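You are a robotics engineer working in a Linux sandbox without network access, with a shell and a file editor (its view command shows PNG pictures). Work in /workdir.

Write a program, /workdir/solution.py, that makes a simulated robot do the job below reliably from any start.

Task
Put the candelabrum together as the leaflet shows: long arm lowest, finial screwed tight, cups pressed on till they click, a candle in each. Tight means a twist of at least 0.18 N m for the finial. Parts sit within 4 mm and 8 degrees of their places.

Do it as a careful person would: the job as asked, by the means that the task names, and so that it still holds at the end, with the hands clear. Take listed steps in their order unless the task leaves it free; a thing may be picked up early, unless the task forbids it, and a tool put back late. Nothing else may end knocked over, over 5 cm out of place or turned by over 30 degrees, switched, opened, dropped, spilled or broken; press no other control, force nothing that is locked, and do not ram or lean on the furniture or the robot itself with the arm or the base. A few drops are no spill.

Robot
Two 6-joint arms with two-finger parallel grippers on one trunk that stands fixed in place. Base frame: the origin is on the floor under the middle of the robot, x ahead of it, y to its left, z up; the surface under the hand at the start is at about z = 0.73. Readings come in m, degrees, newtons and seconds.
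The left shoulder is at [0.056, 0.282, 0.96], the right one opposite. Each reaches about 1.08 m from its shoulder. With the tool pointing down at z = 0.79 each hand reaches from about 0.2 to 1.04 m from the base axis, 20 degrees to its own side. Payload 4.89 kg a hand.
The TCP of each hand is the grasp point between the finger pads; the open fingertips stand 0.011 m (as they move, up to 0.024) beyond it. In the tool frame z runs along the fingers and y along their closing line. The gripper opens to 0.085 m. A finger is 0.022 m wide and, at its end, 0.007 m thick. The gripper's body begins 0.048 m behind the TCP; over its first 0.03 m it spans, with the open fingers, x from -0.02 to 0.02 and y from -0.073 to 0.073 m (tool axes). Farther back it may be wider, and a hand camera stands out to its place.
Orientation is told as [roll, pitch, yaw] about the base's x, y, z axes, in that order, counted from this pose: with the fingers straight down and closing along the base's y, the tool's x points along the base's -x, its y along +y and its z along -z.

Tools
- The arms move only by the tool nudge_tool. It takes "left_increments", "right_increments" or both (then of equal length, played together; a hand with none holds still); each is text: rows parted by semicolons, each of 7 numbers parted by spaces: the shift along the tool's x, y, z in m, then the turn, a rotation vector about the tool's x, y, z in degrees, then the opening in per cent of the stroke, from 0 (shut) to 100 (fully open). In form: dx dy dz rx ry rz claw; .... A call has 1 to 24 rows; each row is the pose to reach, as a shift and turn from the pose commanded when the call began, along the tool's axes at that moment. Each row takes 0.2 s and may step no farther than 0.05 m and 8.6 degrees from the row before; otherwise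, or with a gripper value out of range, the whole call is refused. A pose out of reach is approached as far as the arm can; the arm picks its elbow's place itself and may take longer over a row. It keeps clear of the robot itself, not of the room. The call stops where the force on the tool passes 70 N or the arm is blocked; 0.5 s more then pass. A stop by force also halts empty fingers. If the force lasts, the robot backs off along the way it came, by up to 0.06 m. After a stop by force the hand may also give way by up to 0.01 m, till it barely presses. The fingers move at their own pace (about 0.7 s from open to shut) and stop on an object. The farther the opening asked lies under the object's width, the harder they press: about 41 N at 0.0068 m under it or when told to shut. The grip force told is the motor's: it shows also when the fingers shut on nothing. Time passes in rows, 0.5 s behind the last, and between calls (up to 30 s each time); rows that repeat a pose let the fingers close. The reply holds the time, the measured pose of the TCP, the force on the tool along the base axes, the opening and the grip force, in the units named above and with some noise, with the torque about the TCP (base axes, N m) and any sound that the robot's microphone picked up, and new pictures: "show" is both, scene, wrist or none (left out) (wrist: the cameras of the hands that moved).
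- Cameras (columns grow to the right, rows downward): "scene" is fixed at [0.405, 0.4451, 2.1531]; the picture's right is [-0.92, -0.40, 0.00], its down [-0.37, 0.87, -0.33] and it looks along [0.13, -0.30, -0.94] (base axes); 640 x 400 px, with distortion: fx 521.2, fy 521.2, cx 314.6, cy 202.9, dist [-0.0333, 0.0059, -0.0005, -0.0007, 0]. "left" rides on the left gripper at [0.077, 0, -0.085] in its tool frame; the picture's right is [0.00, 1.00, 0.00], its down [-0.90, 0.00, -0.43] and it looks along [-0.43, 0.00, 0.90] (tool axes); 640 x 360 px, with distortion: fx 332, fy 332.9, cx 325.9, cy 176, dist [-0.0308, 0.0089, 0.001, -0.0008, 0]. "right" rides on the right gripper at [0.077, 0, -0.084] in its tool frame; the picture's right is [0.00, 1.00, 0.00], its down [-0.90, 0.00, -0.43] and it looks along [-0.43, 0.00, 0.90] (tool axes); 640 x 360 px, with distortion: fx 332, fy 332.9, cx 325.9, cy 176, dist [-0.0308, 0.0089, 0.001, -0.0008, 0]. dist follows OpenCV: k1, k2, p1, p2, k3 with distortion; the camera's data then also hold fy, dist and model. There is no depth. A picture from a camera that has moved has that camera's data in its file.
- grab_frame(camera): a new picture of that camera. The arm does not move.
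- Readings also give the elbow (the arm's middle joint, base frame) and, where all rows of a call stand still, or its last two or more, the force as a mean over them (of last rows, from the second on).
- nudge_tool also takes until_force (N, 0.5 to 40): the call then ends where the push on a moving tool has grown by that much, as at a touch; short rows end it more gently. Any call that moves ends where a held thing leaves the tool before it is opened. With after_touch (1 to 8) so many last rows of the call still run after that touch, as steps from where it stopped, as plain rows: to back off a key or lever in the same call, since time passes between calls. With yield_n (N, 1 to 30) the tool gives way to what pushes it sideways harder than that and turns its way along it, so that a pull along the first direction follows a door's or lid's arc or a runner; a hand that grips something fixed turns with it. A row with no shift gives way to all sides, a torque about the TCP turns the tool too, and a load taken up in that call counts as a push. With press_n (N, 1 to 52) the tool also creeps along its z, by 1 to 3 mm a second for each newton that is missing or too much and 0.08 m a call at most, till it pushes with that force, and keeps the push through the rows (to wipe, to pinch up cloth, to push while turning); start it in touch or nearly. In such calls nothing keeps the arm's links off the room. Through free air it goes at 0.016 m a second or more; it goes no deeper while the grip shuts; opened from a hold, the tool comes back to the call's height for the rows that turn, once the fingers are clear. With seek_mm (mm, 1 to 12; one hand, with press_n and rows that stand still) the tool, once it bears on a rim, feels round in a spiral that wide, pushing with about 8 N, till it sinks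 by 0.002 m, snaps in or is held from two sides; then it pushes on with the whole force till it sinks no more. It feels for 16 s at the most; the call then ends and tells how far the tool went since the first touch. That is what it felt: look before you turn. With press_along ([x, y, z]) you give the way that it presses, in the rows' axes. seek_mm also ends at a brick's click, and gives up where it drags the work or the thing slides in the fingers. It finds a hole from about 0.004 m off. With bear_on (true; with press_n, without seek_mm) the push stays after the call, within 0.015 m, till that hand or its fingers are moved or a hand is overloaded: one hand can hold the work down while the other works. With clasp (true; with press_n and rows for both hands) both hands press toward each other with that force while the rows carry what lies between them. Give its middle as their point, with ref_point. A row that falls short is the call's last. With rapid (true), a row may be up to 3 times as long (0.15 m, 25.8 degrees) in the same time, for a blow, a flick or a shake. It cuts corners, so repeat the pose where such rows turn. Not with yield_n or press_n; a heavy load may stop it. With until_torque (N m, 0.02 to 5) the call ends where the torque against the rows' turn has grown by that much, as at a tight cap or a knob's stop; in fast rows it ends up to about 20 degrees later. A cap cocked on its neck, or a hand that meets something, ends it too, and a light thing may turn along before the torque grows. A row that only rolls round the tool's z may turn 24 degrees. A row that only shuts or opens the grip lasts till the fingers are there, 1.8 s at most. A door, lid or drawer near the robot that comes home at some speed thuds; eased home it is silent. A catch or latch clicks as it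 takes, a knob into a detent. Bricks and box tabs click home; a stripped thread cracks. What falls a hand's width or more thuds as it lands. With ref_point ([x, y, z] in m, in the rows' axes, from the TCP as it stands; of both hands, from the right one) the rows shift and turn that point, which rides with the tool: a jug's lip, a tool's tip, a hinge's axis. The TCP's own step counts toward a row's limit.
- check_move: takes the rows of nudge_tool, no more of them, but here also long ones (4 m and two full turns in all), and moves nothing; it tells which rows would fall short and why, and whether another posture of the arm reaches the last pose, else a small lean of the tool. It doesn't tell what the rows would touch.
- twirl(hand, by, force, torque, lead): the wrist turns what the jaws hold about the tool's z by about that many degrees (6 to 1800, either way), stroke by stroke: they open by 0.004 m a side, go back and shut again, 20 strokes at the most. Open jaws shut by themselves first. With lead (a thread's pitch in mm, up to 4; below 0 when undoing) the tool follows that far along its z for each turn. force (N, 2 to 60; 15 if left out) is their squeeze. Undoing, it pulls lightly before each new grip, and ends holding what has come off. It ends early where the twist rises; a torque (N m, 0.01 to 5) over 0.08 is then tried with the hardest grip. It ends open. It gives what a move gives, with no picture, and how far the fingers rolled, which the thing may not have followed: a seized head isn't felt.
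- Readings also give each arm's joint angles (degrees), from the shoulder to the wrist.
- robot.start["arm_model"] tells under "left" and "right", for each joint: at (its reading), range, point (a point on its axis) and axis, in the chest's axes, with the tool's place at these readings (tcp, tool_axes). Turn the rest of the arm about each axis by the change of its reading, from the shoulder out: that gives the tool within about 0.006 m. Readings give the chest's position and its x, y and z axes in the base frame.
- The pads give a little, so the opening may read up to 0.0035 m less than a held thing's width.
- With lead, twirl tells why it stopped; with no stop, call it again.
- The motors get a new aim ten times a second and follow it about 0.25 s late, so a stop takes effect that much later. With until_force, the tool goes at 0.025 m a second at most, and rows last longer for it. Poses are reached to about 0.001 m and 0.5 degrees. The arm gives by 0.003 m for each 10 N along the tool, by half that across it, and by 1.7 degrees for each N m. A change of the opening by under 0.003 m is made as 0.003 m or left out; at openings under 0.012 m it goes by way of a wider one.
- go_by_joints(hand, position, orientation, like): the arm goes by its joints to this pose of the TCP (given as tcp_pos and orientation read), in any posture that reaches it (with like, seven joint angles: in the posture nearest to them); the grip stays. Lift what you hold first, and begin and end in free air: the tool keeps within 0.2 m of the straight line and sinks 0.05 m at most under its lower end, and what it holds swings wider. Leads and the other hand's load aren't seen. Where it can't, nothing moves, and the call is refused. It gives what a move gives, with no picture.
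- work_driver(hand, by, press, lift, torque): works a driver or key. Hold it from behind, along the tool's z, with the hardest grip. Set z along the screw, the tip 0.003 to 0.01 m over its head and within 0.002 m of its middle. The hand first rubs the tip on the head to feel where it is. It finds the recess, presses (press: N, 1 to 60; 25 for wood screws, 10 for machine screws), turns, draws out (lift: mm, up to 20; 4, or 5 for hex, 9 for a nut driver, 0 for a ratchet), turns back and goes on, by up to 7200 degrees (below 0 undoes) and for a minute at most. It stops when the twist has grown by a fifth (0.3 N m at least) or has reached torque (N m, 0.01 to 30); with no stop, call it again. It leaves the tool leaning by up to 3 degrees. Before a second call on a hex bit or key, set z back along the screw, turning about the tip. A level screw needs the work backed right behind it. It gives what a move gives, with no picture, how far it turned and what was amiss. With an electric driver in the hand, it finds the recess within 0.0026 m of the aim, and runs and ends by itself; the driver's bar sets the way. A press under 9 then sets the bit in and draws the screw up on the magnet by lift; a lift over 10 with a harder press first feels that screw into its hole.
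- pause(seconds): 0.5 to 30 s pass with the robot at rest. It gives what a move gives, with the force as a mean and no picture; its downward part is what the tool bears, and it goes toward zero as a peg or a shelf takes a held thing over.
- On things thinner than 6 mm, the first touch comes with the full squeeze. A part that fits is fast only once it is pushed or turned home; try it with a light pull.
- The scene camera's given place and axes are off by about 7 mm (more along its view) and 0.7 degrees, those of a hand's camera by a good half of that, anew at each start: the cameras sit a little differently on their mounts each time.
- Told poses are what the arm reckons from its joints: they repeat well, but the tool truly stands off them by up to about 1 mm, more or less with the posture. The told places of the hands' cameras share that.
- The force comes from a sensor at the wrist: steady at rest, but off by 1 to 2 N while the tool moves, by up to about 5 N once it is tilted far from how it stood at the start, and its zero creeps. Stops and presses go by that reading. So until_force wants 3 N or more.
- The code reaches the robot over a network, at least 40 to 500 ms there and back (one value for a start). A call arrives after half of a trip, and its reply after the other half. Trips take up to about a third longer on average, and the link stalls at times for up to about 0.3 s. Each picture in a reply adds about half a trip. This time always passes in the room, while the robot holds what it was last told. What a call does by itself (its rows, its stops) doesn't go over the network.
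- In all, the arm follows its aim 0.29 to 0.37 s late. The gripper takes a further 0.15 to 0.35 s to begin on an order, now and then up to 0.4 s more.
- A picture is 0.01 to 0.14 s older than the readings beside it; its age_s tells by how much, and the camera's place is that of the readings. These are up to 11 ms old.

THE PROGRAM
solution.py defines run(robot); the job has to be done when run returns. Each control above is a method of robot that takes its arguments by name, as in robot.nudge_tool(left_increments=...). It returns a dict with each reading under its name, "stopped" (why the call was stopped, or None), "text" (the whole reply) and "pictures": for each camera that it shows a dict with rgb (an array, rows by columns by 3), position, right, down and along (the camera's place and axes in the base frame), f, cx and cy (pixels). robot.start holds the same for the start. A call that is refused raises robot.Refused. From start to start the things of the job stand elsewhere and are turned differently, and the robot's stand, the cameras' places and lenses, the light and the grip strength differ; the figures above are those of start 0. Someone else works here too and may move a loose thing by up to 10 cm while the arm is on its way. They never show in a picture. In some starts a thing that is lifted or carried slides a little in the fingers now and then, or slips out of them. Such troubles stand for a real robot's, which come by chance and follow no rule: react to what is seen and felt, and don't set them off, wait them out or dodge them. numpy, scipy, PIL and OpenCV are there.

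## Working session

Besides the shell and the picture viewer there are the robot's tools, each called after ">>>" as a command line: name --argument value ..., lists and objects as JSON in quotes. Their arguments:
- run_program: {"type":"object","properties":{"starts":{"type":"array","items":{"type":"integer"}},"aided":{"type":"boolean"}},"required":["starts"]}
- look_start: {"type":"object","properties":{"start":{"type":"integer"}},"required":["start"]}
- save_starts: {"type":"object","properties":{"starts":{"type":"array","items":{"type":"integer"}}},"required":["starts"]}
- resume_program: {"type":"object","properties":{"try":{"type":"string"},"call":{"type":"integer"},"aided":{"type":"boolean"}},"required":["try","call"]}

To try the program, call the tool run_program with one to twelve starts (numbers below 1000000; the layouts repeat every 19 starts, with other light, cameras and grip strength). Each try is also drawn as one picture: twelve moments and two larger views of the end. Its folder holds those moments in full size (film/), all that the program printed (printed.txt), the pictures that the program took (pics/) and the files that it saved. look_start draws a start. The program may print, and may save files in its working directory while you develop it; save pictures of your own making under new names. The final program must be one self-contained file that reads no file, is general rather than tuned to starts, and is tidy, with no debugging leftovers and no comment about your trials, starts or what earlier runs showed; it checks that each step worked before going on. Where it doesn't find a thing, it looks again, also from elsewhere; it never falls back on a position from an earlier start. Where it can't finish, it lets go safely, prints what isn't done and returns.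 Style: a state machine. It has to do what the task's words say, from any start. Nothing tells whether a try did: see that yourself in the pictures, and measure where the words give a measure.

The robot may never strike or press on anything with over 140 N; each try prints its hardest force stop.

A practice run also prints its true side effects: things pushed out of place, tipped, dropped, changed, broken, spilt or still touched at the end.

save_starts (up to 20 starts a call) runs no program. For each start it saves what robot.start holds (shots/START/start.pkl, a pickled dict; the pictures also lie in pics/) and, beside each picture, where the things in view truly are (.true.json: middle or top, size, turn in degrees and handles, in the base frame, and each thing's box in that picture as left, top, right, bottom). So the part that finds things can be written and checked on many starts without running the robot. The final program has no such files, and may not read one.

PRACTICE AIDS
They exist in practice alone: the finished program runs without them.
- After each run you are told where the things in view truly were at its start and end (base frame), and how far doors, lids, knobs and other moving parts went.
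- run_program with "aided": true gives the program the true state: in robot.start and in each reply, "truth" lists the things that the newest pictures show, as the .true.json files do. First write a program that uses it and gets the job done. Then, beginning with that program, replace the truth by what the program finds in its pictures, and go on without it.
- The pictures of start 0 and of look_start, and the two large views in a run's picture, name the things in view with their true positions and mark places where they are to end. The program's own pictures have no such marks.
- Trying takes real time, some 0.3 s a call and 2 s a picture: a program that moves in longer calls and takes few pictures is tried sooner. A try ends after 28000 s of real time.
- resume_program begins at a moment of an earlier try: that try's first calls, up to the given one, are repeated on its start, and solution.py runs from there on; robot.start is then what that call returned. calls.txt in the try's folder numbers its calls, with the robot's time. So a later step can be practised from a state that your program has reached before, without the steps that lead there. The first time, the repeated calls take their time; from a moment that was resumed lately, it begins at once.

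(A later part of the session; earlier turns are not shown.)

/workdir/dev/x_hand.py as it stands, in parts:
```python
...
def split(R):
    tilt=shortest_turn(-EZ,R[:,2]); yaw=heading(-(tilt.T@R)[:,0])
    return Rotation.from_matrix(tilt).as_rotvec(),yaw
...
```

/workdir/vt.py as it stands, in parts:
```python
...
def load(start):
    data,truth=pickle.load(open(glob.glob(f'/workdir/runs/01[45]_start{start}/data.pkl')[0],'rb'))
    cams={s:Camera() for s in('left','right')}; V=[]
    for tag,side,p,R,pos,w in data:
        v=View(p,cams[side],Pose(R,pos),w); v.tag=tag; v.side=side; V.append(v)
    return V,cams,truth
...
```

>>> run_program --starts '[412,413,414,415,416,417,418,419,420,421,422,423]'

```text
start 412: the program ran to its end; ended at 2421 s after 1437 calls; force stops 0; side effects: none; picture: runs/033_start412/film.png
truly, at the start (base frame, m): candelabrum foot middle [0.709, -0.129, 0.785], turned 122.0 degrees; long arm middle [0.703, 0.07, 0.761], turned 40.0 degrees; short arm middle [0.627, 0.236, 0.766], turned -91.0 degrees; drip pan middle [0.523, 0.283, 0.751], turned -84.0 degrees; dinner candle middle [0.535, -0.42, 0.788], turned -90.0 degrees; drip pan middle [0.53, 0.217, 0.751], turned -84.0 degrees; dinner candle middle [0.592, -0.42, 0.788], turned -90.0 degrees; drip pan middle [0.537, 0.152, 0.751], turned -84.0 degrees; dinner candle middle [0.649, -0.42, 0.788], turned -90.0 degrees; drip pan middle [0.543, 0.086, 0.751], turned -84.0 degrees; dinner candle middle [0.706, -0.42, 0.788], turned -90.0 degrees; finial middle [0.639, -0.275, 0.751], turned -57.0 degrees; candle cup middle [0.54, -0.327, 0.752], turned -121.0 degrees; candle cup middle [0.513, -0.241, 0.752], turned 163.0 degrees; candle cup middle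 [0.672, -0.347, 0.752], turned 9.0 degrees; candle cup middle [0.784, -0.37, 0.744], turned 122.0 degrees
truly, at the end (base frame, m): candelabrum foot middle [0.709, -0.129, 0.785], turned 122.0 degrees; long arm middle [0.708, -0.129, 0.823], turned -59.0 degrees; short arm middle [0.708, -0.129, 0.842], turned 32.0 degrees; drip pan middle [0.651, -0.164, 0.861], turned -83.0 degrees; dinner candle middle [0.766, -0.093, 0.926], turned -60.0 degrees; drip pan middle [0.654, -0.039, 0.837], turned -72.0 degrees; dinner candle middle [0.763, -0.218, 0.902], turned -75.0 degrees; drip pan middle [0.763, -0.218, 0.837], turned -142.0 degrees; dinner candle middle [0.654, -0.039, 0.902], turned -53.0 degrees; drip pan middle [0.766, -0.093, 0.861], turned -117.0 degrees; dinner candle middle [0.651, -0.165, 0.926], turned -60.0 degrees; finial middle [0.709, -0.129, 0.848], turned -120.0 degrees; candle cup middle [0.766, -0.093, 0.878], turned -115.0 degrees; candle cup middle [0.763, -0.218, 0.854], turned -115.0 degrees; candle cup middle [0.654, -0.039, 0.854], turned 107.0 degrees; candle cup middle [0.65, -0.164, 0.878], turned -116.0 degrees
The finial is tight: it bears a twist of 0.29 N m.
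Trouble in the step 'hover over a part and measure it': the cup is not where it was.
Trouble in the step 'take it and lift it': the cup slipped out of the right hand.
Cups pressed home on the long arm: 2; clicks: 2.
Cups pressed home on the short arm: 1; clicks: 1.
Cups pressed home on the short arm: 1; clicks: 1.
The candelabrum is together.

start 413: the program ran to its end; ended at 2421 s after 1251 calls; force stops 0; side effects: none; picture: runs/033_start413/film.png
truly, at the start (base frame, m): candelabrum foot middle [0.768, -0.108, 0.785], turned -118.0 degrees; long arm middle [0.92, 0.119, 0.757], turned -75.0 degrees; short arm middle [0.785, 0.239, 0.766], turned 89.0 degrees; drip pan middle [0.698, 0.284, 0.751], turned -90.0 degrees; dinner candle middle [0.678, -0.431, 0.788], turned -90.0 degrees; drip pan middle [0.698, 0.218, 0.751], turned -90.0 degrees; dinner candle middle [0.735, -0.431, 0.788], turned -90.0 degrees; drip pan middle [0.698, 0.152, 0.751], turned -90.0 degrees; dinner candle middle [0.792, -0.431, 0.788], turned -90.0 degrees; drip pan middle [0.698, 0.086, 0.751], turned -90.0 degrees; dinner candle middle [0.849, -0.431, 0.788], turned -90.0 degrees; finial middle [0.657, -0.293, 0.751], turned 102.0 degrees; candle cup middle [0.658, -0.384, 0.752], turned 17.0 degrees; candle cup middle [0.767, -0.34, 0.752], turned -127.0 degrees; candle cup middle [0.916, -0.231, 0.744], turned 3.0 degrees; candle cup middle [0.962, -0.322, 0.744], turned -64.0 degrees
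truly, at the end (base frame, m): candelabrum foot middle [0.768, -0.108, 0.785], turned -118.0 degrees; long arm middle [0.768, -0.108, 0.823], turned -119.0 degrees; short arm middle [0.768, -0.108, 0.842], turned 152.0 degrees; drip pan middle [0.708, -0.076, 0.861], turned -93.0 degrees; dinner candle middle [0.828, -0.14, 0.926], turned -58.0 degrees; drip pan middle [0.718, -0.2, 0.837], turned -137.0 degrees; dinner candle middle [0.818, -0.016, 0.902], turned -53.0 degrees; drip pan middle [0.818, -0.016, 0.837], turned -120.0 degrees; dinner candle middle [0.718, -0.2, 0.902], turned -63.0 degrees; drip pan middle [0.827, -0.14, 0.861], turned -130.0 degrees; dinner candle middle [0.708, -0.075, 0.926], turned -54.0 degrees; finial middle [0.768, -0.108, 0.848], turned 52.0 degrees; candle cup middle [0.708, -0.075, 0.878], turned 107.0 degrees; candle cup middle [0.828, -0.14, 0.878], turned -133.0 degrees; candle cup middle [0.718, -0.2, 0.854], turned -132.0 degrees; candle cup middle [0.818, -0.016, 0.854], turned -118.0 degrees
The finial is tight: it bears a twist of 0.31 N m.
Cups pressed home on the long arm: 2; clicks: 2.
Cups pressed home on the short arm: 1; clicks: 1.
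Cups pressed home on the short arm: 1; clicks: 1.
The candelabrum is together.

start 414: the program ran to its end; ended at 2566 s after 1630 calls; force stops 0; side effects: none; picture: runs/033_start414/film.png
truly, at the start (base frame, m): candelabrum foot middle [0.576, 0.047, 0.785], turned -158.0 degrees; long arm middle [0.691, 0.328, 0.761], turned 112.0 degrees; short arm middle [0.578, 0.334, 0.766], turned -79.0 degrees; drip pan middle [0.476, 0.415, 0.751], turned -79.0 degrees; dinner candle middle [0.485, -0.27, 0.788], turned -90.0 degrees; drip pan middle [0.488, 0.35, 0.751], turned -79.0 degrees; dinner candle middle [0.542, -0.27, 0.788], turned -90.0 degrees; drip pan middle [0.501, 0.285, 0.751], turned -79.0 degrees; dinner candle middle [0.599, -0.27, 0.788], turned -90.0 degrees; drip pan middle [0.514, 0.221, 0.751], turned -79.0 degrees; dinner candle middle [0.656, -0.27, 0.788], turned -90.0 degrees; finial middle [0.504, -0.103, 0.751], turned -29.0 degrees; candle cup middle [0.479, -0.172, 0.752], turned 147.0 degrees; candle cup middle [0.441, -0.307, 0.744], turned 8.0 degrees; candle cup middle [0.742, -0.081, 0.744], turned 133.0 degrees; candle cup middle [0.685, -0.226, 0.752], turned -9.0 degrees
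truly, at the end (base frame, m): candelabrum foot middle [0.578, 0.046, 0.785], turned -155.0 degrees; long arm middle [0.579, 0.046, 0.823], turned 115.0 degrees; short arm middle [0.579, 0.046, 0.842], turned 25.0 degrees; drip pan middle [0.64, 0.075, 0.861], turned -151.0 degrees; dinner candle middle [0.64, 0.075, 0.926], turned -48.0 degrees; drip pan middle [0.517, 0.018, 0.861], turned -86.0 degrees; dinner candle middle [0.623, -0.049, 0.902], turned -71.0 degrees; drip pan middle [0.534, 0.141, 0.837], turned -44.0 degrees; dinner candle middle [0.535, 0.141, 0.902], turned -43.0 degrees; drip pan middle [0.623, -0.049, 0.837], turned -61.0 degrees; dinner candle middle [0.517, 0.018, 0.926], turned -52.0 degrees; finial middle [0.578, 0.046, 0.848], turned -11.0 degrees; candle cup middle [0.64, 0.075, 0.878], turned -63.0 degrees; candle cup middle [0.535, 0.141, 0.854], turned 115.0 degrees; candle cup middle [0.623, -0.049, 0.854], turned -81.0 degrees; candle cup middle [0.517, 0.018, 0.878], turned -109.0 degrees
Trouble in the step 'bring it over its goal': the finial slipped out of the right hand.
The finial is tight: it bears a twist of 0.43 N m.
Trouble in the step 'take it and lift it': the fingers shut to 0 mm, which is not the cup's width.
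Trouble in the step 'take it and lift it': the cup slipped out of the right hand.
Cups pressed home on the long arm: 2; clicks: 2.
Cups pressed home on the short arm: 1; clicks: 1.
Cups pressed home on the short arm: 1; clicks: 1.
The candelabrum is together.

start 415: the program ran to its end; ended at 2606 s after 1627 calls; force stops 0; side effects: none; picture: runs/033_start415/film.png
truly, at the start (base frame, m): candelabrum foot middle [0.775, 0.071, 0.785], turned 42.0 degrees; long arm middle [0.802, 0.344, 0.761], turned -88.0 degrees; short arm middle [0.732, 0.375, 0.766], turned -73.0 degrees; drip pan middle [0.638, 0.436, 0.751], turned -88.0 degrees; dinner candle middle [0.635, -0.27, 0.788], turned -90.0 degrees; drip pan middle [0.641, 0.37, 0.751], turned -88.0 degrees; dinner candle middle [0.692, -0.27, 0.788], turned -90.0 degrees; drip pan middle [0.644, 0.304, 0.751], turned -88.0 degrees; dinner candle middle [0.749, -0.27, 0.788], turned -90.0 degrees; drip pan middle [0.646, 0.238, 0.751], turned -88.0 degrees; dinner candle middle [0.806, -0.27, 0.788], turned -90.0 degrees; finial middle [0.564, -0.248, 0.74], turned -119.0 degrees; candle cup middle [0.635, -0.135, 0.752], turned -19.0 degrees; candle cup middle [0.692, -0.2, 0.756], turned 0.0 degrees; candle cup middle [0.791, -0.178, 0.752], turned 67.0 degrees; candle cup middle [0.885, -0.081, 0.744], turned 17.0 degrees
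truly, at the end (base frame, m): candelabrum foot middle [0.775, 0.071, 0.785], turned 42.0 degrees; long arm middle [0.775, 0.071, 0.823], turned 132.0 degrees; short arm middle [0.775, 0.07, 0.842], turned -139.0 degrees; drip pan middle [0.826, 0.115, 0.861], turned -159.0 degrees; dinner candle middle [0.844, -0.008, 0.902], turned -78.0 degrees; drip pan middle [0.705, 0.149, 0.837], turned -126.0 degrees; dinner candle middle [0.825, 0.115, 0.926], turned -64.0 degrees; drip pan middle [0.723, 0.026, 0.861], turned -60.0 degrees; dinner candle middle [0.723, 0.026, 0.926], turned -62.0 degrees; drip pan middle [0.845, -0.008, 0.837], turned -61.0 degrees; dinner candle middle [0.705, 0.149, 0.902], turned -54.0 degrees; finial middle [0.775, 0.071, 0.848], turned -91.0 degrees; candle cup middle [0.826, 0.115, 0.878], turned -90.0 degrees; candle cup middle [0.845, -0.008, 0.854], turned 36.0 degrees; candle cup middle [0.724, 0.025, 0.878], turned -109.0 degrees; candle cup middle [0.706, 0.149, 0.854], turned -106.0 degrees
Trouble in the step 'take it and lift it': the short arm slipped out of the left hand.
Trouble in the step 'bring it over its goal': the finial slipped out of the right hand.
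Trouble in the step 'take it and lift it': the finial slipped out of the right hand.
The finial is tight: it bears a twist of 0.30 N m.
Cups pressed home on the long arm: 2; clicks: 2.
Cups pressed home on the short arm: 1; clicks: 1.
Cups pressed home on the short arm: 1; clicks: 1.
The candelabrum is together.

start 416: the program ran to its end; ended at 1898 s after 1280 calls; force stops 0; side effects: none; picture: runs/033_start416/film.png
truly, at the start (base frame, m): candelabrum foot middle [0.601, -0.103, 0.785], turned 55.0 degrees; long arm middle [0.771, 0.111, 0.753], turned -99.0 degrees; short arm middle [0.71, 0.291, 0.765], turned -5.0 degrees; drip pan middle [0.494, 0.313, 0.751], turned -88.0 degrees; dinner candle middle [0.535, -0.42, 0.788], turned -90.0 degrees; drip pan middle [0.496, 0.247, 0.751], turned -88.0 degrees; dinner candle middle [0.592, -0.42, 0.788], turned -90.0 degrees; drip pan middle [0.497, 0.181, 0.751], turned -88.0 degrees; dinner candle middle [0.649, -0.42, 0.788], turned -90.0 degrees; drip pan middle [0.499, 0.115, 0.751], turned -88.0 degrees; dinner candle middle [0.706, -0.42, 0.788], turned -90.0 degrees; finial middle [0.454, -0.378, 0.74], turned 165.0 degrees; candle cup middle [0.524, -0.245, 0.752], turned -2.0 degrees; candle cup middle [0.592, -0.35, 0.756], turned 0.0 degrees; candle cup middle [0.649, -0.35, 0.756], turned 0.0 degrees; candle cup middle [0.796, -0.253, 0.744], turned 5.0 degrees
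truly, at the end (base frame, m): candelabrum foot middle [0.6, -0.103, 0.785], turned 55.0 degrees; long arm middle [0.6, -0.103, 0.823], turned -125.0 degrees; short arm middle [0.601, -0.103, 0.842], turned -35.0 degrees; drip pan middle [0.54, -0.188, 0.837], turned -161.0 degrees; dinner candle middle [0.66, -0.016, 0.902], turned -57.0 degrees; drip pan middle [0.544, -0.064, 0.861], turned -81.0 degrees; dinner candle middle [0.656, -0.142, 0.926], turned -56.0 degrees; drip pan middle [0.656, -0.142, 0.861], turned -75.0 degrees; dinner candle middle [0.544, -0.064, 0.926], turned -45.0 degrees; drip pan middle [0.66, -0.016, 0.837], turned -71.0 degrees; dinner candle middle [0.541, -0.189, 0.902], turned -57.0 degrees; finial middle [0.6, -0.103, 0.848], turned -44.0 degrees; candle cup middle [0.54, -0.189, 0.854], turned 114.0 degrees; candle cup middle [0.656, -0.142, 0.878], turned 85.0 degrees; candle cup middle [0.66, -0.016, 0.854], turned 71.0 degrees; candle cup middle [0.545, -0.064, 0.878], turned 115.0 degrees
Trouble in the step 'hover over a part and measure it': the long arm is not where it was.
The finial is tight: it bears a twist of 0.29 N m.
Cups pressed home on the long arm: 2; clicks: 2.
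Cups pressed home on the short arm: 1; clicks: 1.
Cups pressed home on the short arm: 1; clicks: 1.
The candelabrum is together.

start 417: the program ran to its end; ended at 1861 s after 1212 calls; force stops 0; side effects: none; picture: runs/033_start417/film.png
truly, at the start (base frame, m): candelabrum foot middle [0.689, -0.104, 0.785], turned 38.0 degrees; long arm middle [0.69, 0.172, 0.761], turned -105.0 degrees; short arm middle [0.61, 0.117, 0.766], turned -95.0 degrees; drip pan middle [0.561, 0.308, 0.751], turned -105.0 degrees; dinner candle middle [0.535, -0.42, 0.788], turned -90.0 degrees; drip pan middle [0.544, 0.244, 0.751], turned -105.0 degrees; dinner candle middle [0.592, -0.42, 0.788], turned -90.0 degrees; drip pan middle [0.527, 0.18, 0.751], turned -105.0 degrees; dinner candle middle [0.649, -0.42, 0.788], turned -90.0 degrees; drip pan middle [0.511, 0.117, 0.751], turned -105.0 degrees; dinner candle middle [0.706, -0.42, 0.788], turned -90.0 degrees; finial middle [0.607, -0.254, 0.751], turned -83.0 degrees; candle cup middle [0.511, -0.324, 0.752], turned -32.0 degrees; candle cup middle [0.578, -0.188, 0.745], turned -126.0 degrees; candle cup middle [0.781, -0.266, 0.744], turned 15.0 degrees; candle cup middle [0.785, -0.343, 0.744], turned -7.0 degrees
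truly, at the end (base frame, m): candelabrum foot middle [0.689, -0.104, 0.785], turned 38.0 degrees; long arm middle [0.689, -0.104, 0.823], turned 128.0 degrees; short arm middle [0.689, -0.104, 0.842], turned -143.0 degrees; drip pan middle [0.743, -0.063, 0.861], turned -161.0 degrees; dinner candle middle [0.753, -0.187, 0.902], turned -71.0 degrees; drip pan middle [0.625, -0.022, 0.837], turned -143.0 degrees; dinner candle middle [0.743, -0.063, 0.926], turned -62.0 degrees; drip pan middle [0.635, -0.146, 0.861], turned -138.0 degrees; dinner candle middle [0.635, -0.146, 0.926], turned -59.0 degrees; drip pan middle [0.753, -0.188, 0.837], turned -146.0 degrees; dinner candle middle [0.625, -0.022, 0.902], turned -53.0 degrees; finial middle [0.689, -0.104, 0.848], turned -113.0 degrees; candle cup middle [0.743, -0.063, 0.878], turned -132.0 degrees; candle cup middle [0.753, -0.187, 0.854], turned -21.0 degrees; candle cup middle [0.625, -0.021, 0.854], turned 113.0 degrees; candle cup middle [0.635, -0.145, 0.878], turned -140.0 degrees
The finial is tight: it bears a twist of 0.30 N m.
Cups pressed home on the long arm: 2; clicks: 2.
Cups pressed home on the short arm: 1; clicks: 1.
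Cups pressed home on the short arm: 1; clicks: 1.
The candelabrum is together.

start 418: the program ran to its end; ended at 2513 s after 1259 calls; force stops 0; side effects: none; picture: runs/033_start418/film.png
truly, at the start (base frame, m): candelabrum foot middle [0.763, 0.026, 0.785], turned -24.0 degrees; long arm middle [0.714, 0.282, 0.761], turned -98.0 degrees; short arm middle [0.626, 0.215, 0.766], turned 100.0 degrees; drip pan middle [0.57, 0.402, 0.751], turned -98.0 degrees; dinner candle middle [0.585, -0.32, 0.788], turned -90.0 degrees; drip pan middle [0.561, 0.337, 0.751], turned -98.0 degrees; dinner candle middle [0.642, -0.32, 0.788], turned -90.0 degrees; drip pan middle [0.551, 0.271, 0.751], turned -98.0 degrees; dinner candle middle [0.699, -0.32, 0.788], turned -90.0 degrees; drip pan middle [0.542, 0.206, 0.751], turned -98.0 degrees; dinner candle middle [0.756, -0.32, 0.788], turned -90.0 degrees; finial middle [0.602, -0.117, 0.74], turned -161.0 degrees; candle cup middle [0.541, -0.196, 0.746], turned -109.0 degrees; candle cup middle [0.842, -0.398, 0.745], turned -48.0 degrees; candle cup middle [0.828, -0.241, 0.744], turned -106.0 degrees; candle cup middle [0.829, -0.12, 0.744], turned 18.0 degrees
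truly, at the end (base frame, m): candelabrum foot middle [0.763, 0.025, 0.785], turned -24.0 degrees; long arm middle [0.763, 0.025, 0.823], turned -114.0 degrees; short arm middle [0.763, 0.025, 0.842], turned 156.0 degrees; drip pan middle [0.825, -0.003, 0.861], turned -171.0 degrees; dinner candle middle [0.824, -0.003, 0.926], turned -76.0 degrees; drip pan middle [0.806, 0.121, 0.837], turned -148.0 degrees; dinner candle middle [0.806, 0.121, 0.902], turned -55.0 degrees; drip pan middle [0.719, -0.07, 0.837], turned -176.0 degrees; dinner candle middle [0.72, -0.07, 0.902], turned -70.0 degrees; drip pan middle [0.701, 0.053, 0.861], turned -71.0 degrees; dinner candle middle [0.701, 0.053, 0.926], turned -64.0 degrees; finial middle [0.763, 0.025, 0.848], turned 111.0 degrees; candle cup middle [0.701, 0.053, 0.878], turned -130.0 degrees; candle cup middle [0.806, 0.121, 0.854], turned -14.0 degrees; candle cup middle [0.825, -0.003, 0.878], turned -132.0 degrees; candle cup middle [0.72, -0.07, 0.854], turned -130.0 degrees
The finial is tight: it bears a twist of 0.31 N m.
Cups pressed home on the long arm: 2; clicks: 2.
Cups pressed home on the short arm: 1; clicks: 1.
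Cups pressed home on the short arm: 1; clicks: 1.
The candelabrum is together.

start 419: the program ran to its end; ended at 2007 s after 1254 calls; force stops 0; side effects: none; picture: runs/033_start419/film.png
truly, at the start (base frame, m): candelabrum foot middle [0.571, -0.087, 0.785], turned -16.0 degrees; long arm middle [0.658, 0.134, 0.761], turned -75.0 degrees; short arm middle [0.558, 0.383, 0.765], turned 95.0 degrees; drip pan middle [0.476, 0.331, 0.751], turned -88.0 degrees; dinner candle middle [0.475, -0.385, 0.788], turned -87.0 degrees; drip pan middle [0.478, 0.265, 0.751], turned -88.0 degrees; dinner candle middle [0.532, -0.382, 0.788], turned -87.0 degrees; drip pan middle [0.481, 0.2, 0.751], turned -88.0 degrees; dinner candle middle [0.589, -0.378, 0.788], turned -87.0 degrees; drip pan middle [0.484, 0.134, 0.751], turned -88.0 degrees; dinner candle middle [0.646, -0.375, 0.788], turned -87.0 degrees; finial middle [0.489, -0.222, 0.751], turned -137.0 degrees; candle cup middle [0.451, -0.296, 0.752], turned -24.0 degrees; candle cup middle [0.503, -0.272, 0.752], turned -86.0 degrees; candle cup middle [0.625, -0.289, 0.752], turned 76.0 degrees; candle cup middle [0.752, -0.276, 0.744], turned 106.0 degrees
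truly, at the end (base frame, m): candelabrum foot middle [0.571, -0.087, 0.785], turned -16.0 degrees; long arm middle [0.571, -0.088, 0.823], turned -106.0 degrees; short arm middle [0.571, -0.087, 0.842], turned -16.0 degrees; drip pan middle [0.505, -0.068, 0.861], turned -146.0 degrees; dinner candle middle [0.636, -0.106, 0.926], turned -56.0 degrees; drip pan middle [0.541, -0.189, 0.837], turned -91.0 degrees; dinner candle middle [0.6, 0.013, 0.902], turned -45.0 degrees; drip pan middle [0.6, 0.013, 0.837], turned -63.0 degrees; dinner candle middle [0.541, -0.188, 0.902], turned -55.0 degrees; drip pan middle [0.636, -0.106, 0.861], turned -68.0 degrees; dinner candle middle [0.505, -0.069, 0.926], turned -50.0 degrees; finial middle [0.571, -0.087, 0.848], turned 82.0 degrees; candle cup middle [0.636, -0.106, 0.878], turned -137.0 degrees; candle cup middle [0.542, -0.189, 0.854], turned -137.0 degrees; candle cup middle [0.505, -0.069, 0.878], turned 119.0 degrees; candle cup middle [0.6, 0.013, 0.854], turned 119.0 degrees
The finial is tight: it bears a twist of 0.30 N m.
Cups pressed home on the long arm: 2; clicks: 2.
Cups pressed home on the short arm: 1; clicks: 1.
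Cups pressed home on the short arm: 1; clicks: 1.
The candelabrum is together.

start 420: the program ran to its end; ended at 2317 s after 1335 calls; force stops 0; side effects: none; picture: runs/033_start420/film.png
truly, at the start (base frame, m): candelabrum foot middle [0.599, -0.046, 0.785], turned -173.0 degrees; long arm middle [0.726, 0.18, 0.761], turned 91.0 degrees; short arm middle [0.632, 0.212, 0.766], turned -78.0 degrees; drip pan middle [0.519, 0.308, 0.751], turned -85.0 degrees; dinner candle middle [0.535, -0.42, 0.788], turned -90.0 degrees; drip pan middle [0.525, 0.242, 0.751], turned -85.0 degrees; dinner candle middle [0.592, -0.42, 0.788], turned -90.0 degrees; drip pan middle [0.532, 0.177, 0.751], turned -85.0 degrees; dinner candle middle [0.649, -0.42, 0.788], turned -90.0 degrees; drip pan middle [0.538, 0.111, 0.751], turned -85.0 degrees; dinner candle middle [0.706, -0.42, 0.788], turned -90.0 degrees; finial middle [0.502, -0.282, 0.751], turned -8.0 degrees; candle cup middle [0.447, -0.196, 0.745], turned 141.0 degrees; candle cup middle [0.552, -0.296, 0.752], turned -127.0 degrees; candle cup middle [0.679, -0.201, 0.744], turned 74.0 degrees; candle cup middle [0.736, -0.378, 0.752], turned 141.0 degrees
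truly, at the end (base frame, m): candelabrum foot middle [0.599, -0.046, 0.785], turned -173.0 degrees; long arm middle [0.599, -0.045, 0.823], turned 97.0 degrees; short arm middle [0.599, -0.045, 0.842], turned 7.0 degrees; drip pan middle [0.587, 0.058, 0.837], turned -69.0 degrees; dinner candle middle [0.667, -0.038, 0.926], turned -61.0 degrees; drip pan middle [0.612, -0.149, 0.837], turned -78.0 degrees; dinner candle middle [0.611, -0.149, 0.902], turned -69.0 degrees; drip pan middle [0.666, -0.038, 0.861], turned -68.0 degrees; dinner candle middle [0.587, 0.058, 0.902], turned -48.0 degrees; drip pan middle [0.531, -0.054, 0.861], turned -83.0 degrees; dinner candle middle [0.532, -0.054, 0.926], turned -48.0 degrees; finial middle [0.599, -0.046, 0.848], turned -155.0 degrees; candle cup middle [0.667, -0.037, 0.878], turned 118.0 degrees; candle cup middle [0.532, -0.054, 0.878], turned -178.0 degrees; candle cup middle [0.587, 0.059, 0.854], turned -115.0 degrees; candle cup middle [0.612, -0.15, 0.854], turned 112.0 degrees
The finial is tight: it bears a twist of 0.30 N m.
Trouble in the step 'hover over a part and measure it': the cup is not where it was.
Cups pressed home on the long arm: 2; clicks: 2.
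Cups pressed home on the short arm: 1; clicks: 1.
Cups pressed home on the short arm: 1; clicks: 1.
The candelabrum is together.

start 421: the program ran to its end; ended at 2674 s after 1409 calls; force stops 0; side effects: none; picture: runs/033_start421/film.png
truly, at the start (base frame, m): candelabrum foot middle [0.65, -0.061, 0.785], turned -105.0 degrees; long arm middle [0.64, 0.194, 0.761], turned -91.0 degrees; short arm middle [0.565, 0.195, 0.766], turned -91.0 degrees; drip pan middle [0.482, 0.295, 0.751], turned -91.0 degrees; dinner candle middle [0.485, -0.42, 0.788], turned -90.0 degrees; drip pan middle [0.481, 0.229, 0.751], turned -91.0 degrees; dinner candle middle [0.542, -0.42, 0.788], turned -90.0 degrees; drip pan middle [0.48, 0.163, 0.751], turned -91.0 degrees; dinner candle middle [0.599, -0.42, 0.788], turned -90.0 degrees; drip pan middle [0.479, 0.097, 0.751], turned -91.0 degrees; dinner candle middle [0.656, -0.42, 0.788], turned -90.0 degrees; finial middle [0.577, -0.35, 0.751], turned -43.0 degrees; candle cup middle [0.465, -0.295, 0.752], turned 178.0 degrees; candle cup middle [0.501, -0.244, 0.752], turned 9.0 degrees; candle cup middle [0.745, -0.228, 0.744], turned -7.0 degrees; candle cup middle [0.792, -0.321, 0.744], turned -119.0 degrees
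truly, at the end (base frame, m): candelabrum foot middle [0.65, -0.061, 0.785], turned -105.0 degrees; long arm middle [0.651, -0.06, 0.823], turned -106.0 degrees; short arm middle [0.651, -0.06, 0.842], turned 164.0 degrees; drip pan middle [0.678, 0.041, 0.837], turned -156.0 degrees; dinner candle middle [0.716, -0.079, 0.926], turned -62.0 degrees; drip pan middle [0.584, -0.042, 0.861], turned -92.0 degrees; dinner candle middle [0.679, 0.042, 0.902], turned -47.0 degrees; drip pan middle [0.622, -0.161, 0.837], turned -130.0 degrees; dinner candle middle [0.622, -0.162, 0.902], turned -57.0 degrees; drip pan middle [0.716, -0.079, 0.861], turned -114.0 degrees; dinner candle middle [0.585, -0.043, 0.926], turned -50.0 degrees; finial middle [0.65, -0.061, 0.848], turned -176.0 degrees; candle cup middle [0.623, -0.161, 0.854], turned -139.0 degrees; candle cup middle [0.585, -0.042, 0.878], turned 119.0 degrees; candle cup middle [0.679, 0.041, 0.854], turned -174.0 degrees; candle cup middle [0.716, -0.079, 0.878], turned -117.0 degrees
The finial is tight: it bears a twist of 0.32 N m.
Trouble in the step 'take it and lift it': the cup slipped out of the right hand.
Cups pressed home on the long arm: 2; clicks: 2.
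Cups pressed home on the short arm: 1; clicks: 1.
Cups pressed home on the short arm: 1; clicks: 1.
The candelabrum is together.

start 422: the program ran to its end; ended at 2402 s after 1268 calls; force stops 0; side effects: none; picture: runs/033_start422/film.png
truly, at the start (base frame, m): candelabrum foot middle [0.677, -0.063, 0.785], turned -22.0 degrees; long arm middle [0.807, 0.182, 0.757], turned 66.0 degrees; short arm middle [0.668, 0.21, 0.766], turned -93.0 degrees; drip pan middle [0.588, 0.312, 0.751], turned -93.0 degrees; dinner candle middle [0.585, -0.42, 0.788], turned -90.0 degrees; drip pan middle [0.585, 0.246, 0.751], turned -93.0 degrees; dinner candle middle [0.642, -0.42, 0.788], turned -90.0 degrees; drip pan middle [0.582, 0.181, 0.751], turned -93.0 degrees; dinner candle middle [0.699, -0.42, 0.788], turned -90.0 degrees; drip pan middle [0.579, 0.115, 0.751], turned -93.0 degrees; dinner candle middle [0.756, -0.42, 0.788], turned -90.0 degrees; finial middle [0.522, -0.308, 0.743], turned 138.0 degrees; candle cup middle [0.627, -0.287, 0.752], turned 100.0 degrees; candle cup middle [0.677, -0.256, 0.752], turned 67.0 degrees; candle cup middle [0.757, -0.341, 0.752], turned -29.0 degrees; candle cup middle [0.834, -0.302, 0.744], turned -174.0 degrees
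truly, at the end (base frame, m): candelabrum foot middle [0.677, -0.063, 0.785], turned -22.0 degrees; long arm middle [0.677, -0.063, 0.823], turned -112.0 degrees; short arm middle [0.677, -0.063, 0.842], turned -22.0 degrees; drip pan middle [0.716, 0.035, 0.837], turned -152.0 degrees; dinner candle middle [0.74, -0.088, 0.926], turned -66.0 degrees; drip pan middle [0.614, -0.037, 0.861], turned -92.0 degrees; dinner candle middle [0.716, 0.034, 0.902], turned -47.0 degrees; drip pan middle [0.638, -0.161, 0.837], turned -130.0 degrees; dinner candle middle [0.638, -0.161, 0.902], turned -68.0 degrees; drip pan middle [0.74, -0.088, 0.861], turned -121.0 degrees; dinner candle middle [0.614, -0.038, 0.926], turned -56.0 degrees; finial middle [0.677, -0.063, 0.848], turned -171.0 degrees; candle cup middle [0.716, 0.034, 0.854], turned 129.0 degrees; candle cup middle [0.74, -0.088, 0.878], turned 127.0 degrees; candle cup middle [0.614, -0.038, 0.878], turned 128.0 degrees; candle cup middle [0.638, -0.161, 0.854], turned -127.0 degrees
The finial is tight: it bears a twist of 0.34 N m.
Cups pressed home on the long arm: 2; clicks: 2.
Cups pressed home on the short arm: 1; clicks: 1.
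Cups pressed home on the short arm: 1; clicks: 1.
The candelabrum is together.

start 423: the program ran to its end; ended at 2088 s after 1258 calls; force stops 0; side effects: none; picture: runs/033_start423/film.png
truly, at the start (base frame, m): candelabrum foot middle [0.756, -0.06, 0.785], turned 117.0 degrees; long arm middle [0.905, 0.111, 0.754], turned -76.0 degrees; short arm middle [0.775, 0.178, 0.766], turned 70.0 degrees; drip pan middle [0.69, 0.302, 0.751], turned -97.0 degrees; dinner candle middle [0.685, -0.42, 0.788], turned -90.0 degrees; drip pan middle [0.682, 0.237, 0.751], turned -97.0 degrees; dinner candle middle [0.742, -0.42, 0.788], turned -90.0 degrees; drip pan middle [0.675, 0.171, 0.751], turned -97.0 degrees; dinner candle middle [0.799, -0.42, 0.788], turned -90.0 degrees; drip pan middle [0.667, 0.105, 0.751], turned -97.0 degrees; dinner candle middle [0.856, -0.42, 0.788], turned -90.0 degrees; finial middle [0.701, -0.293, 0.751], turned 92.0 degrees; candle cup middle [0.702, -0.241, 0.752], turned -15.0 degrees; candle cup middle [0.913, -0.477, 0.744], turned 166.0 degrees; candle cup middle [0.795, -0.308, 0.752], turned 136.0 degrees; candle cup middle [0.925, -0.304, 0.744], turned 126.0 degrees
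truly, at the end (base frame, m): candelabrum foot middle [0.756, -0.06, 0.785], turned 116.0 degrees; long arm middle [0.756, -0.06, 0.823], turned -64.0 degrees; short arm middle [0.756, -0.06, 0.842], turned 26.0 degrees; drip pan middle [0.709, 0.034, 0.837], turned -169.0 degrees; dinner candle middle [0.817, -0.03, 0.926], turned -63.0 degrees; drip pan middle [0.695, -0.09, 0.861], turned -155.0 degrees; dinner candle middle [0.802, -0.154, 0.902], turned -64.0 degrees; drip pan middle [0.817, -0.03, 0.861], turned -127.0 degrees; dinner candle middle [0.709, 0.034, 0.902], turned -58.0 degrees; drip pan middle [0.802, -0.154, 0.837], turned -154.0 degrees; dinner candle middle [0.695, -0.09, 0.926], turned -65.0 degrees; finial middle [0.756, -0.06, 0.848], turned 123.0 degrees; candle cup middle [0.817, -0.03, 0.878], turned -139.0 degrees; candle cup middle [0.695, -0.091, 0.878], turned 150.0 degrees; candle cup middle [0.802, -0.154, 0.854], turned -139.0 degrees; candle cup middle [0.709, 0.034, 0.854], turned 130.0 degrees
The finial is tight: it bears a twist of 0.30 N m.
Cups pressed home on the long arm: 2; clicks: 2.
Cups pressed home on the short arm: 1; clicks: 1.
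Cups pressed home on the short arm: 1; clicks: 1.
The candelabrum is together.
```

```bash
cd /workdir && cmp solution.py old/sol_033_final.py && echo same && cat > endm.py <<'EOF'
import sys,cv2,glob,numpy as np
ims=[]
for d in sorted(glob.glob(f'/workdir/runs/{sys.argv[1]}_*')):
    fs=sorted(glob.glob(d+'/pics/*t.png'),key=lambda f:int(f.split('/')[-1].split('_')[0]))
    im=cv2.resize(cv2.imread(fs[-3])[::-1,::-1][:,120:520],(300,270),interpolation=cv2.INTER_AREA); cv2.putText(im,d[-3:],(4,18),0,0.6,(0,255,0),2); ims.append(im)
while len(ims)%4: ims.append(ims[0]*0)
cv2.imwrite('/workdir/v/end.png',np.vstack([np.hstack(ims[i:i+4]) for i in range(0,len(ims),4)]))
EOF
python3 endm.py 033; python3 - <<'EOF'
import json,glob,numpy as np,cv2
run='033_start414'
fs=sorted(glob.glob(f'/workdir/runs/{run}/pics/*t.json'),key=lambda f:int(f.split('/')[-1].split('_')[0]))
D=[(f,json.load(open(f))) for f in fs]
sv=[abs(d['position'][2]-1.125)<0.006 for _,d in D]
ks=[k for k in range(6,len(D)-5) if all(sv[k:k+5]) and not sv[k-1]]
k=ks[1]; ims=[]
for j in (k-2,k-1,k+5,k+6):
    im=cv2.imread(D[j][0][:-4]+'png'); cv2.putText(im,D[j][0].split('/')[-1][:-5],(4,18),0,0.6,(0,255,0),2); ims.append(im); print(D[j][1]['position'],D[j][1]['along'])
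cv2.imwrite('/workdir/v/a.png',np.vstack([np.hstack(ims[:2]),np.hstack(ims[2:])]))
EOF
```

```text
same
[0.6584, -0.0878, 0.9574] [0.3159, 0.2864, -0.9045]
[0.6921, -0.1248, 0.9123] [0.3163, 0.2863, -0.9045]
[0.386, -0.1751, 1.1233] [0.4053, -0.141, -0.9033]
[0.3855, 0.0445, 1.1241] [0.4049, -0.1406, -0.9035]
```

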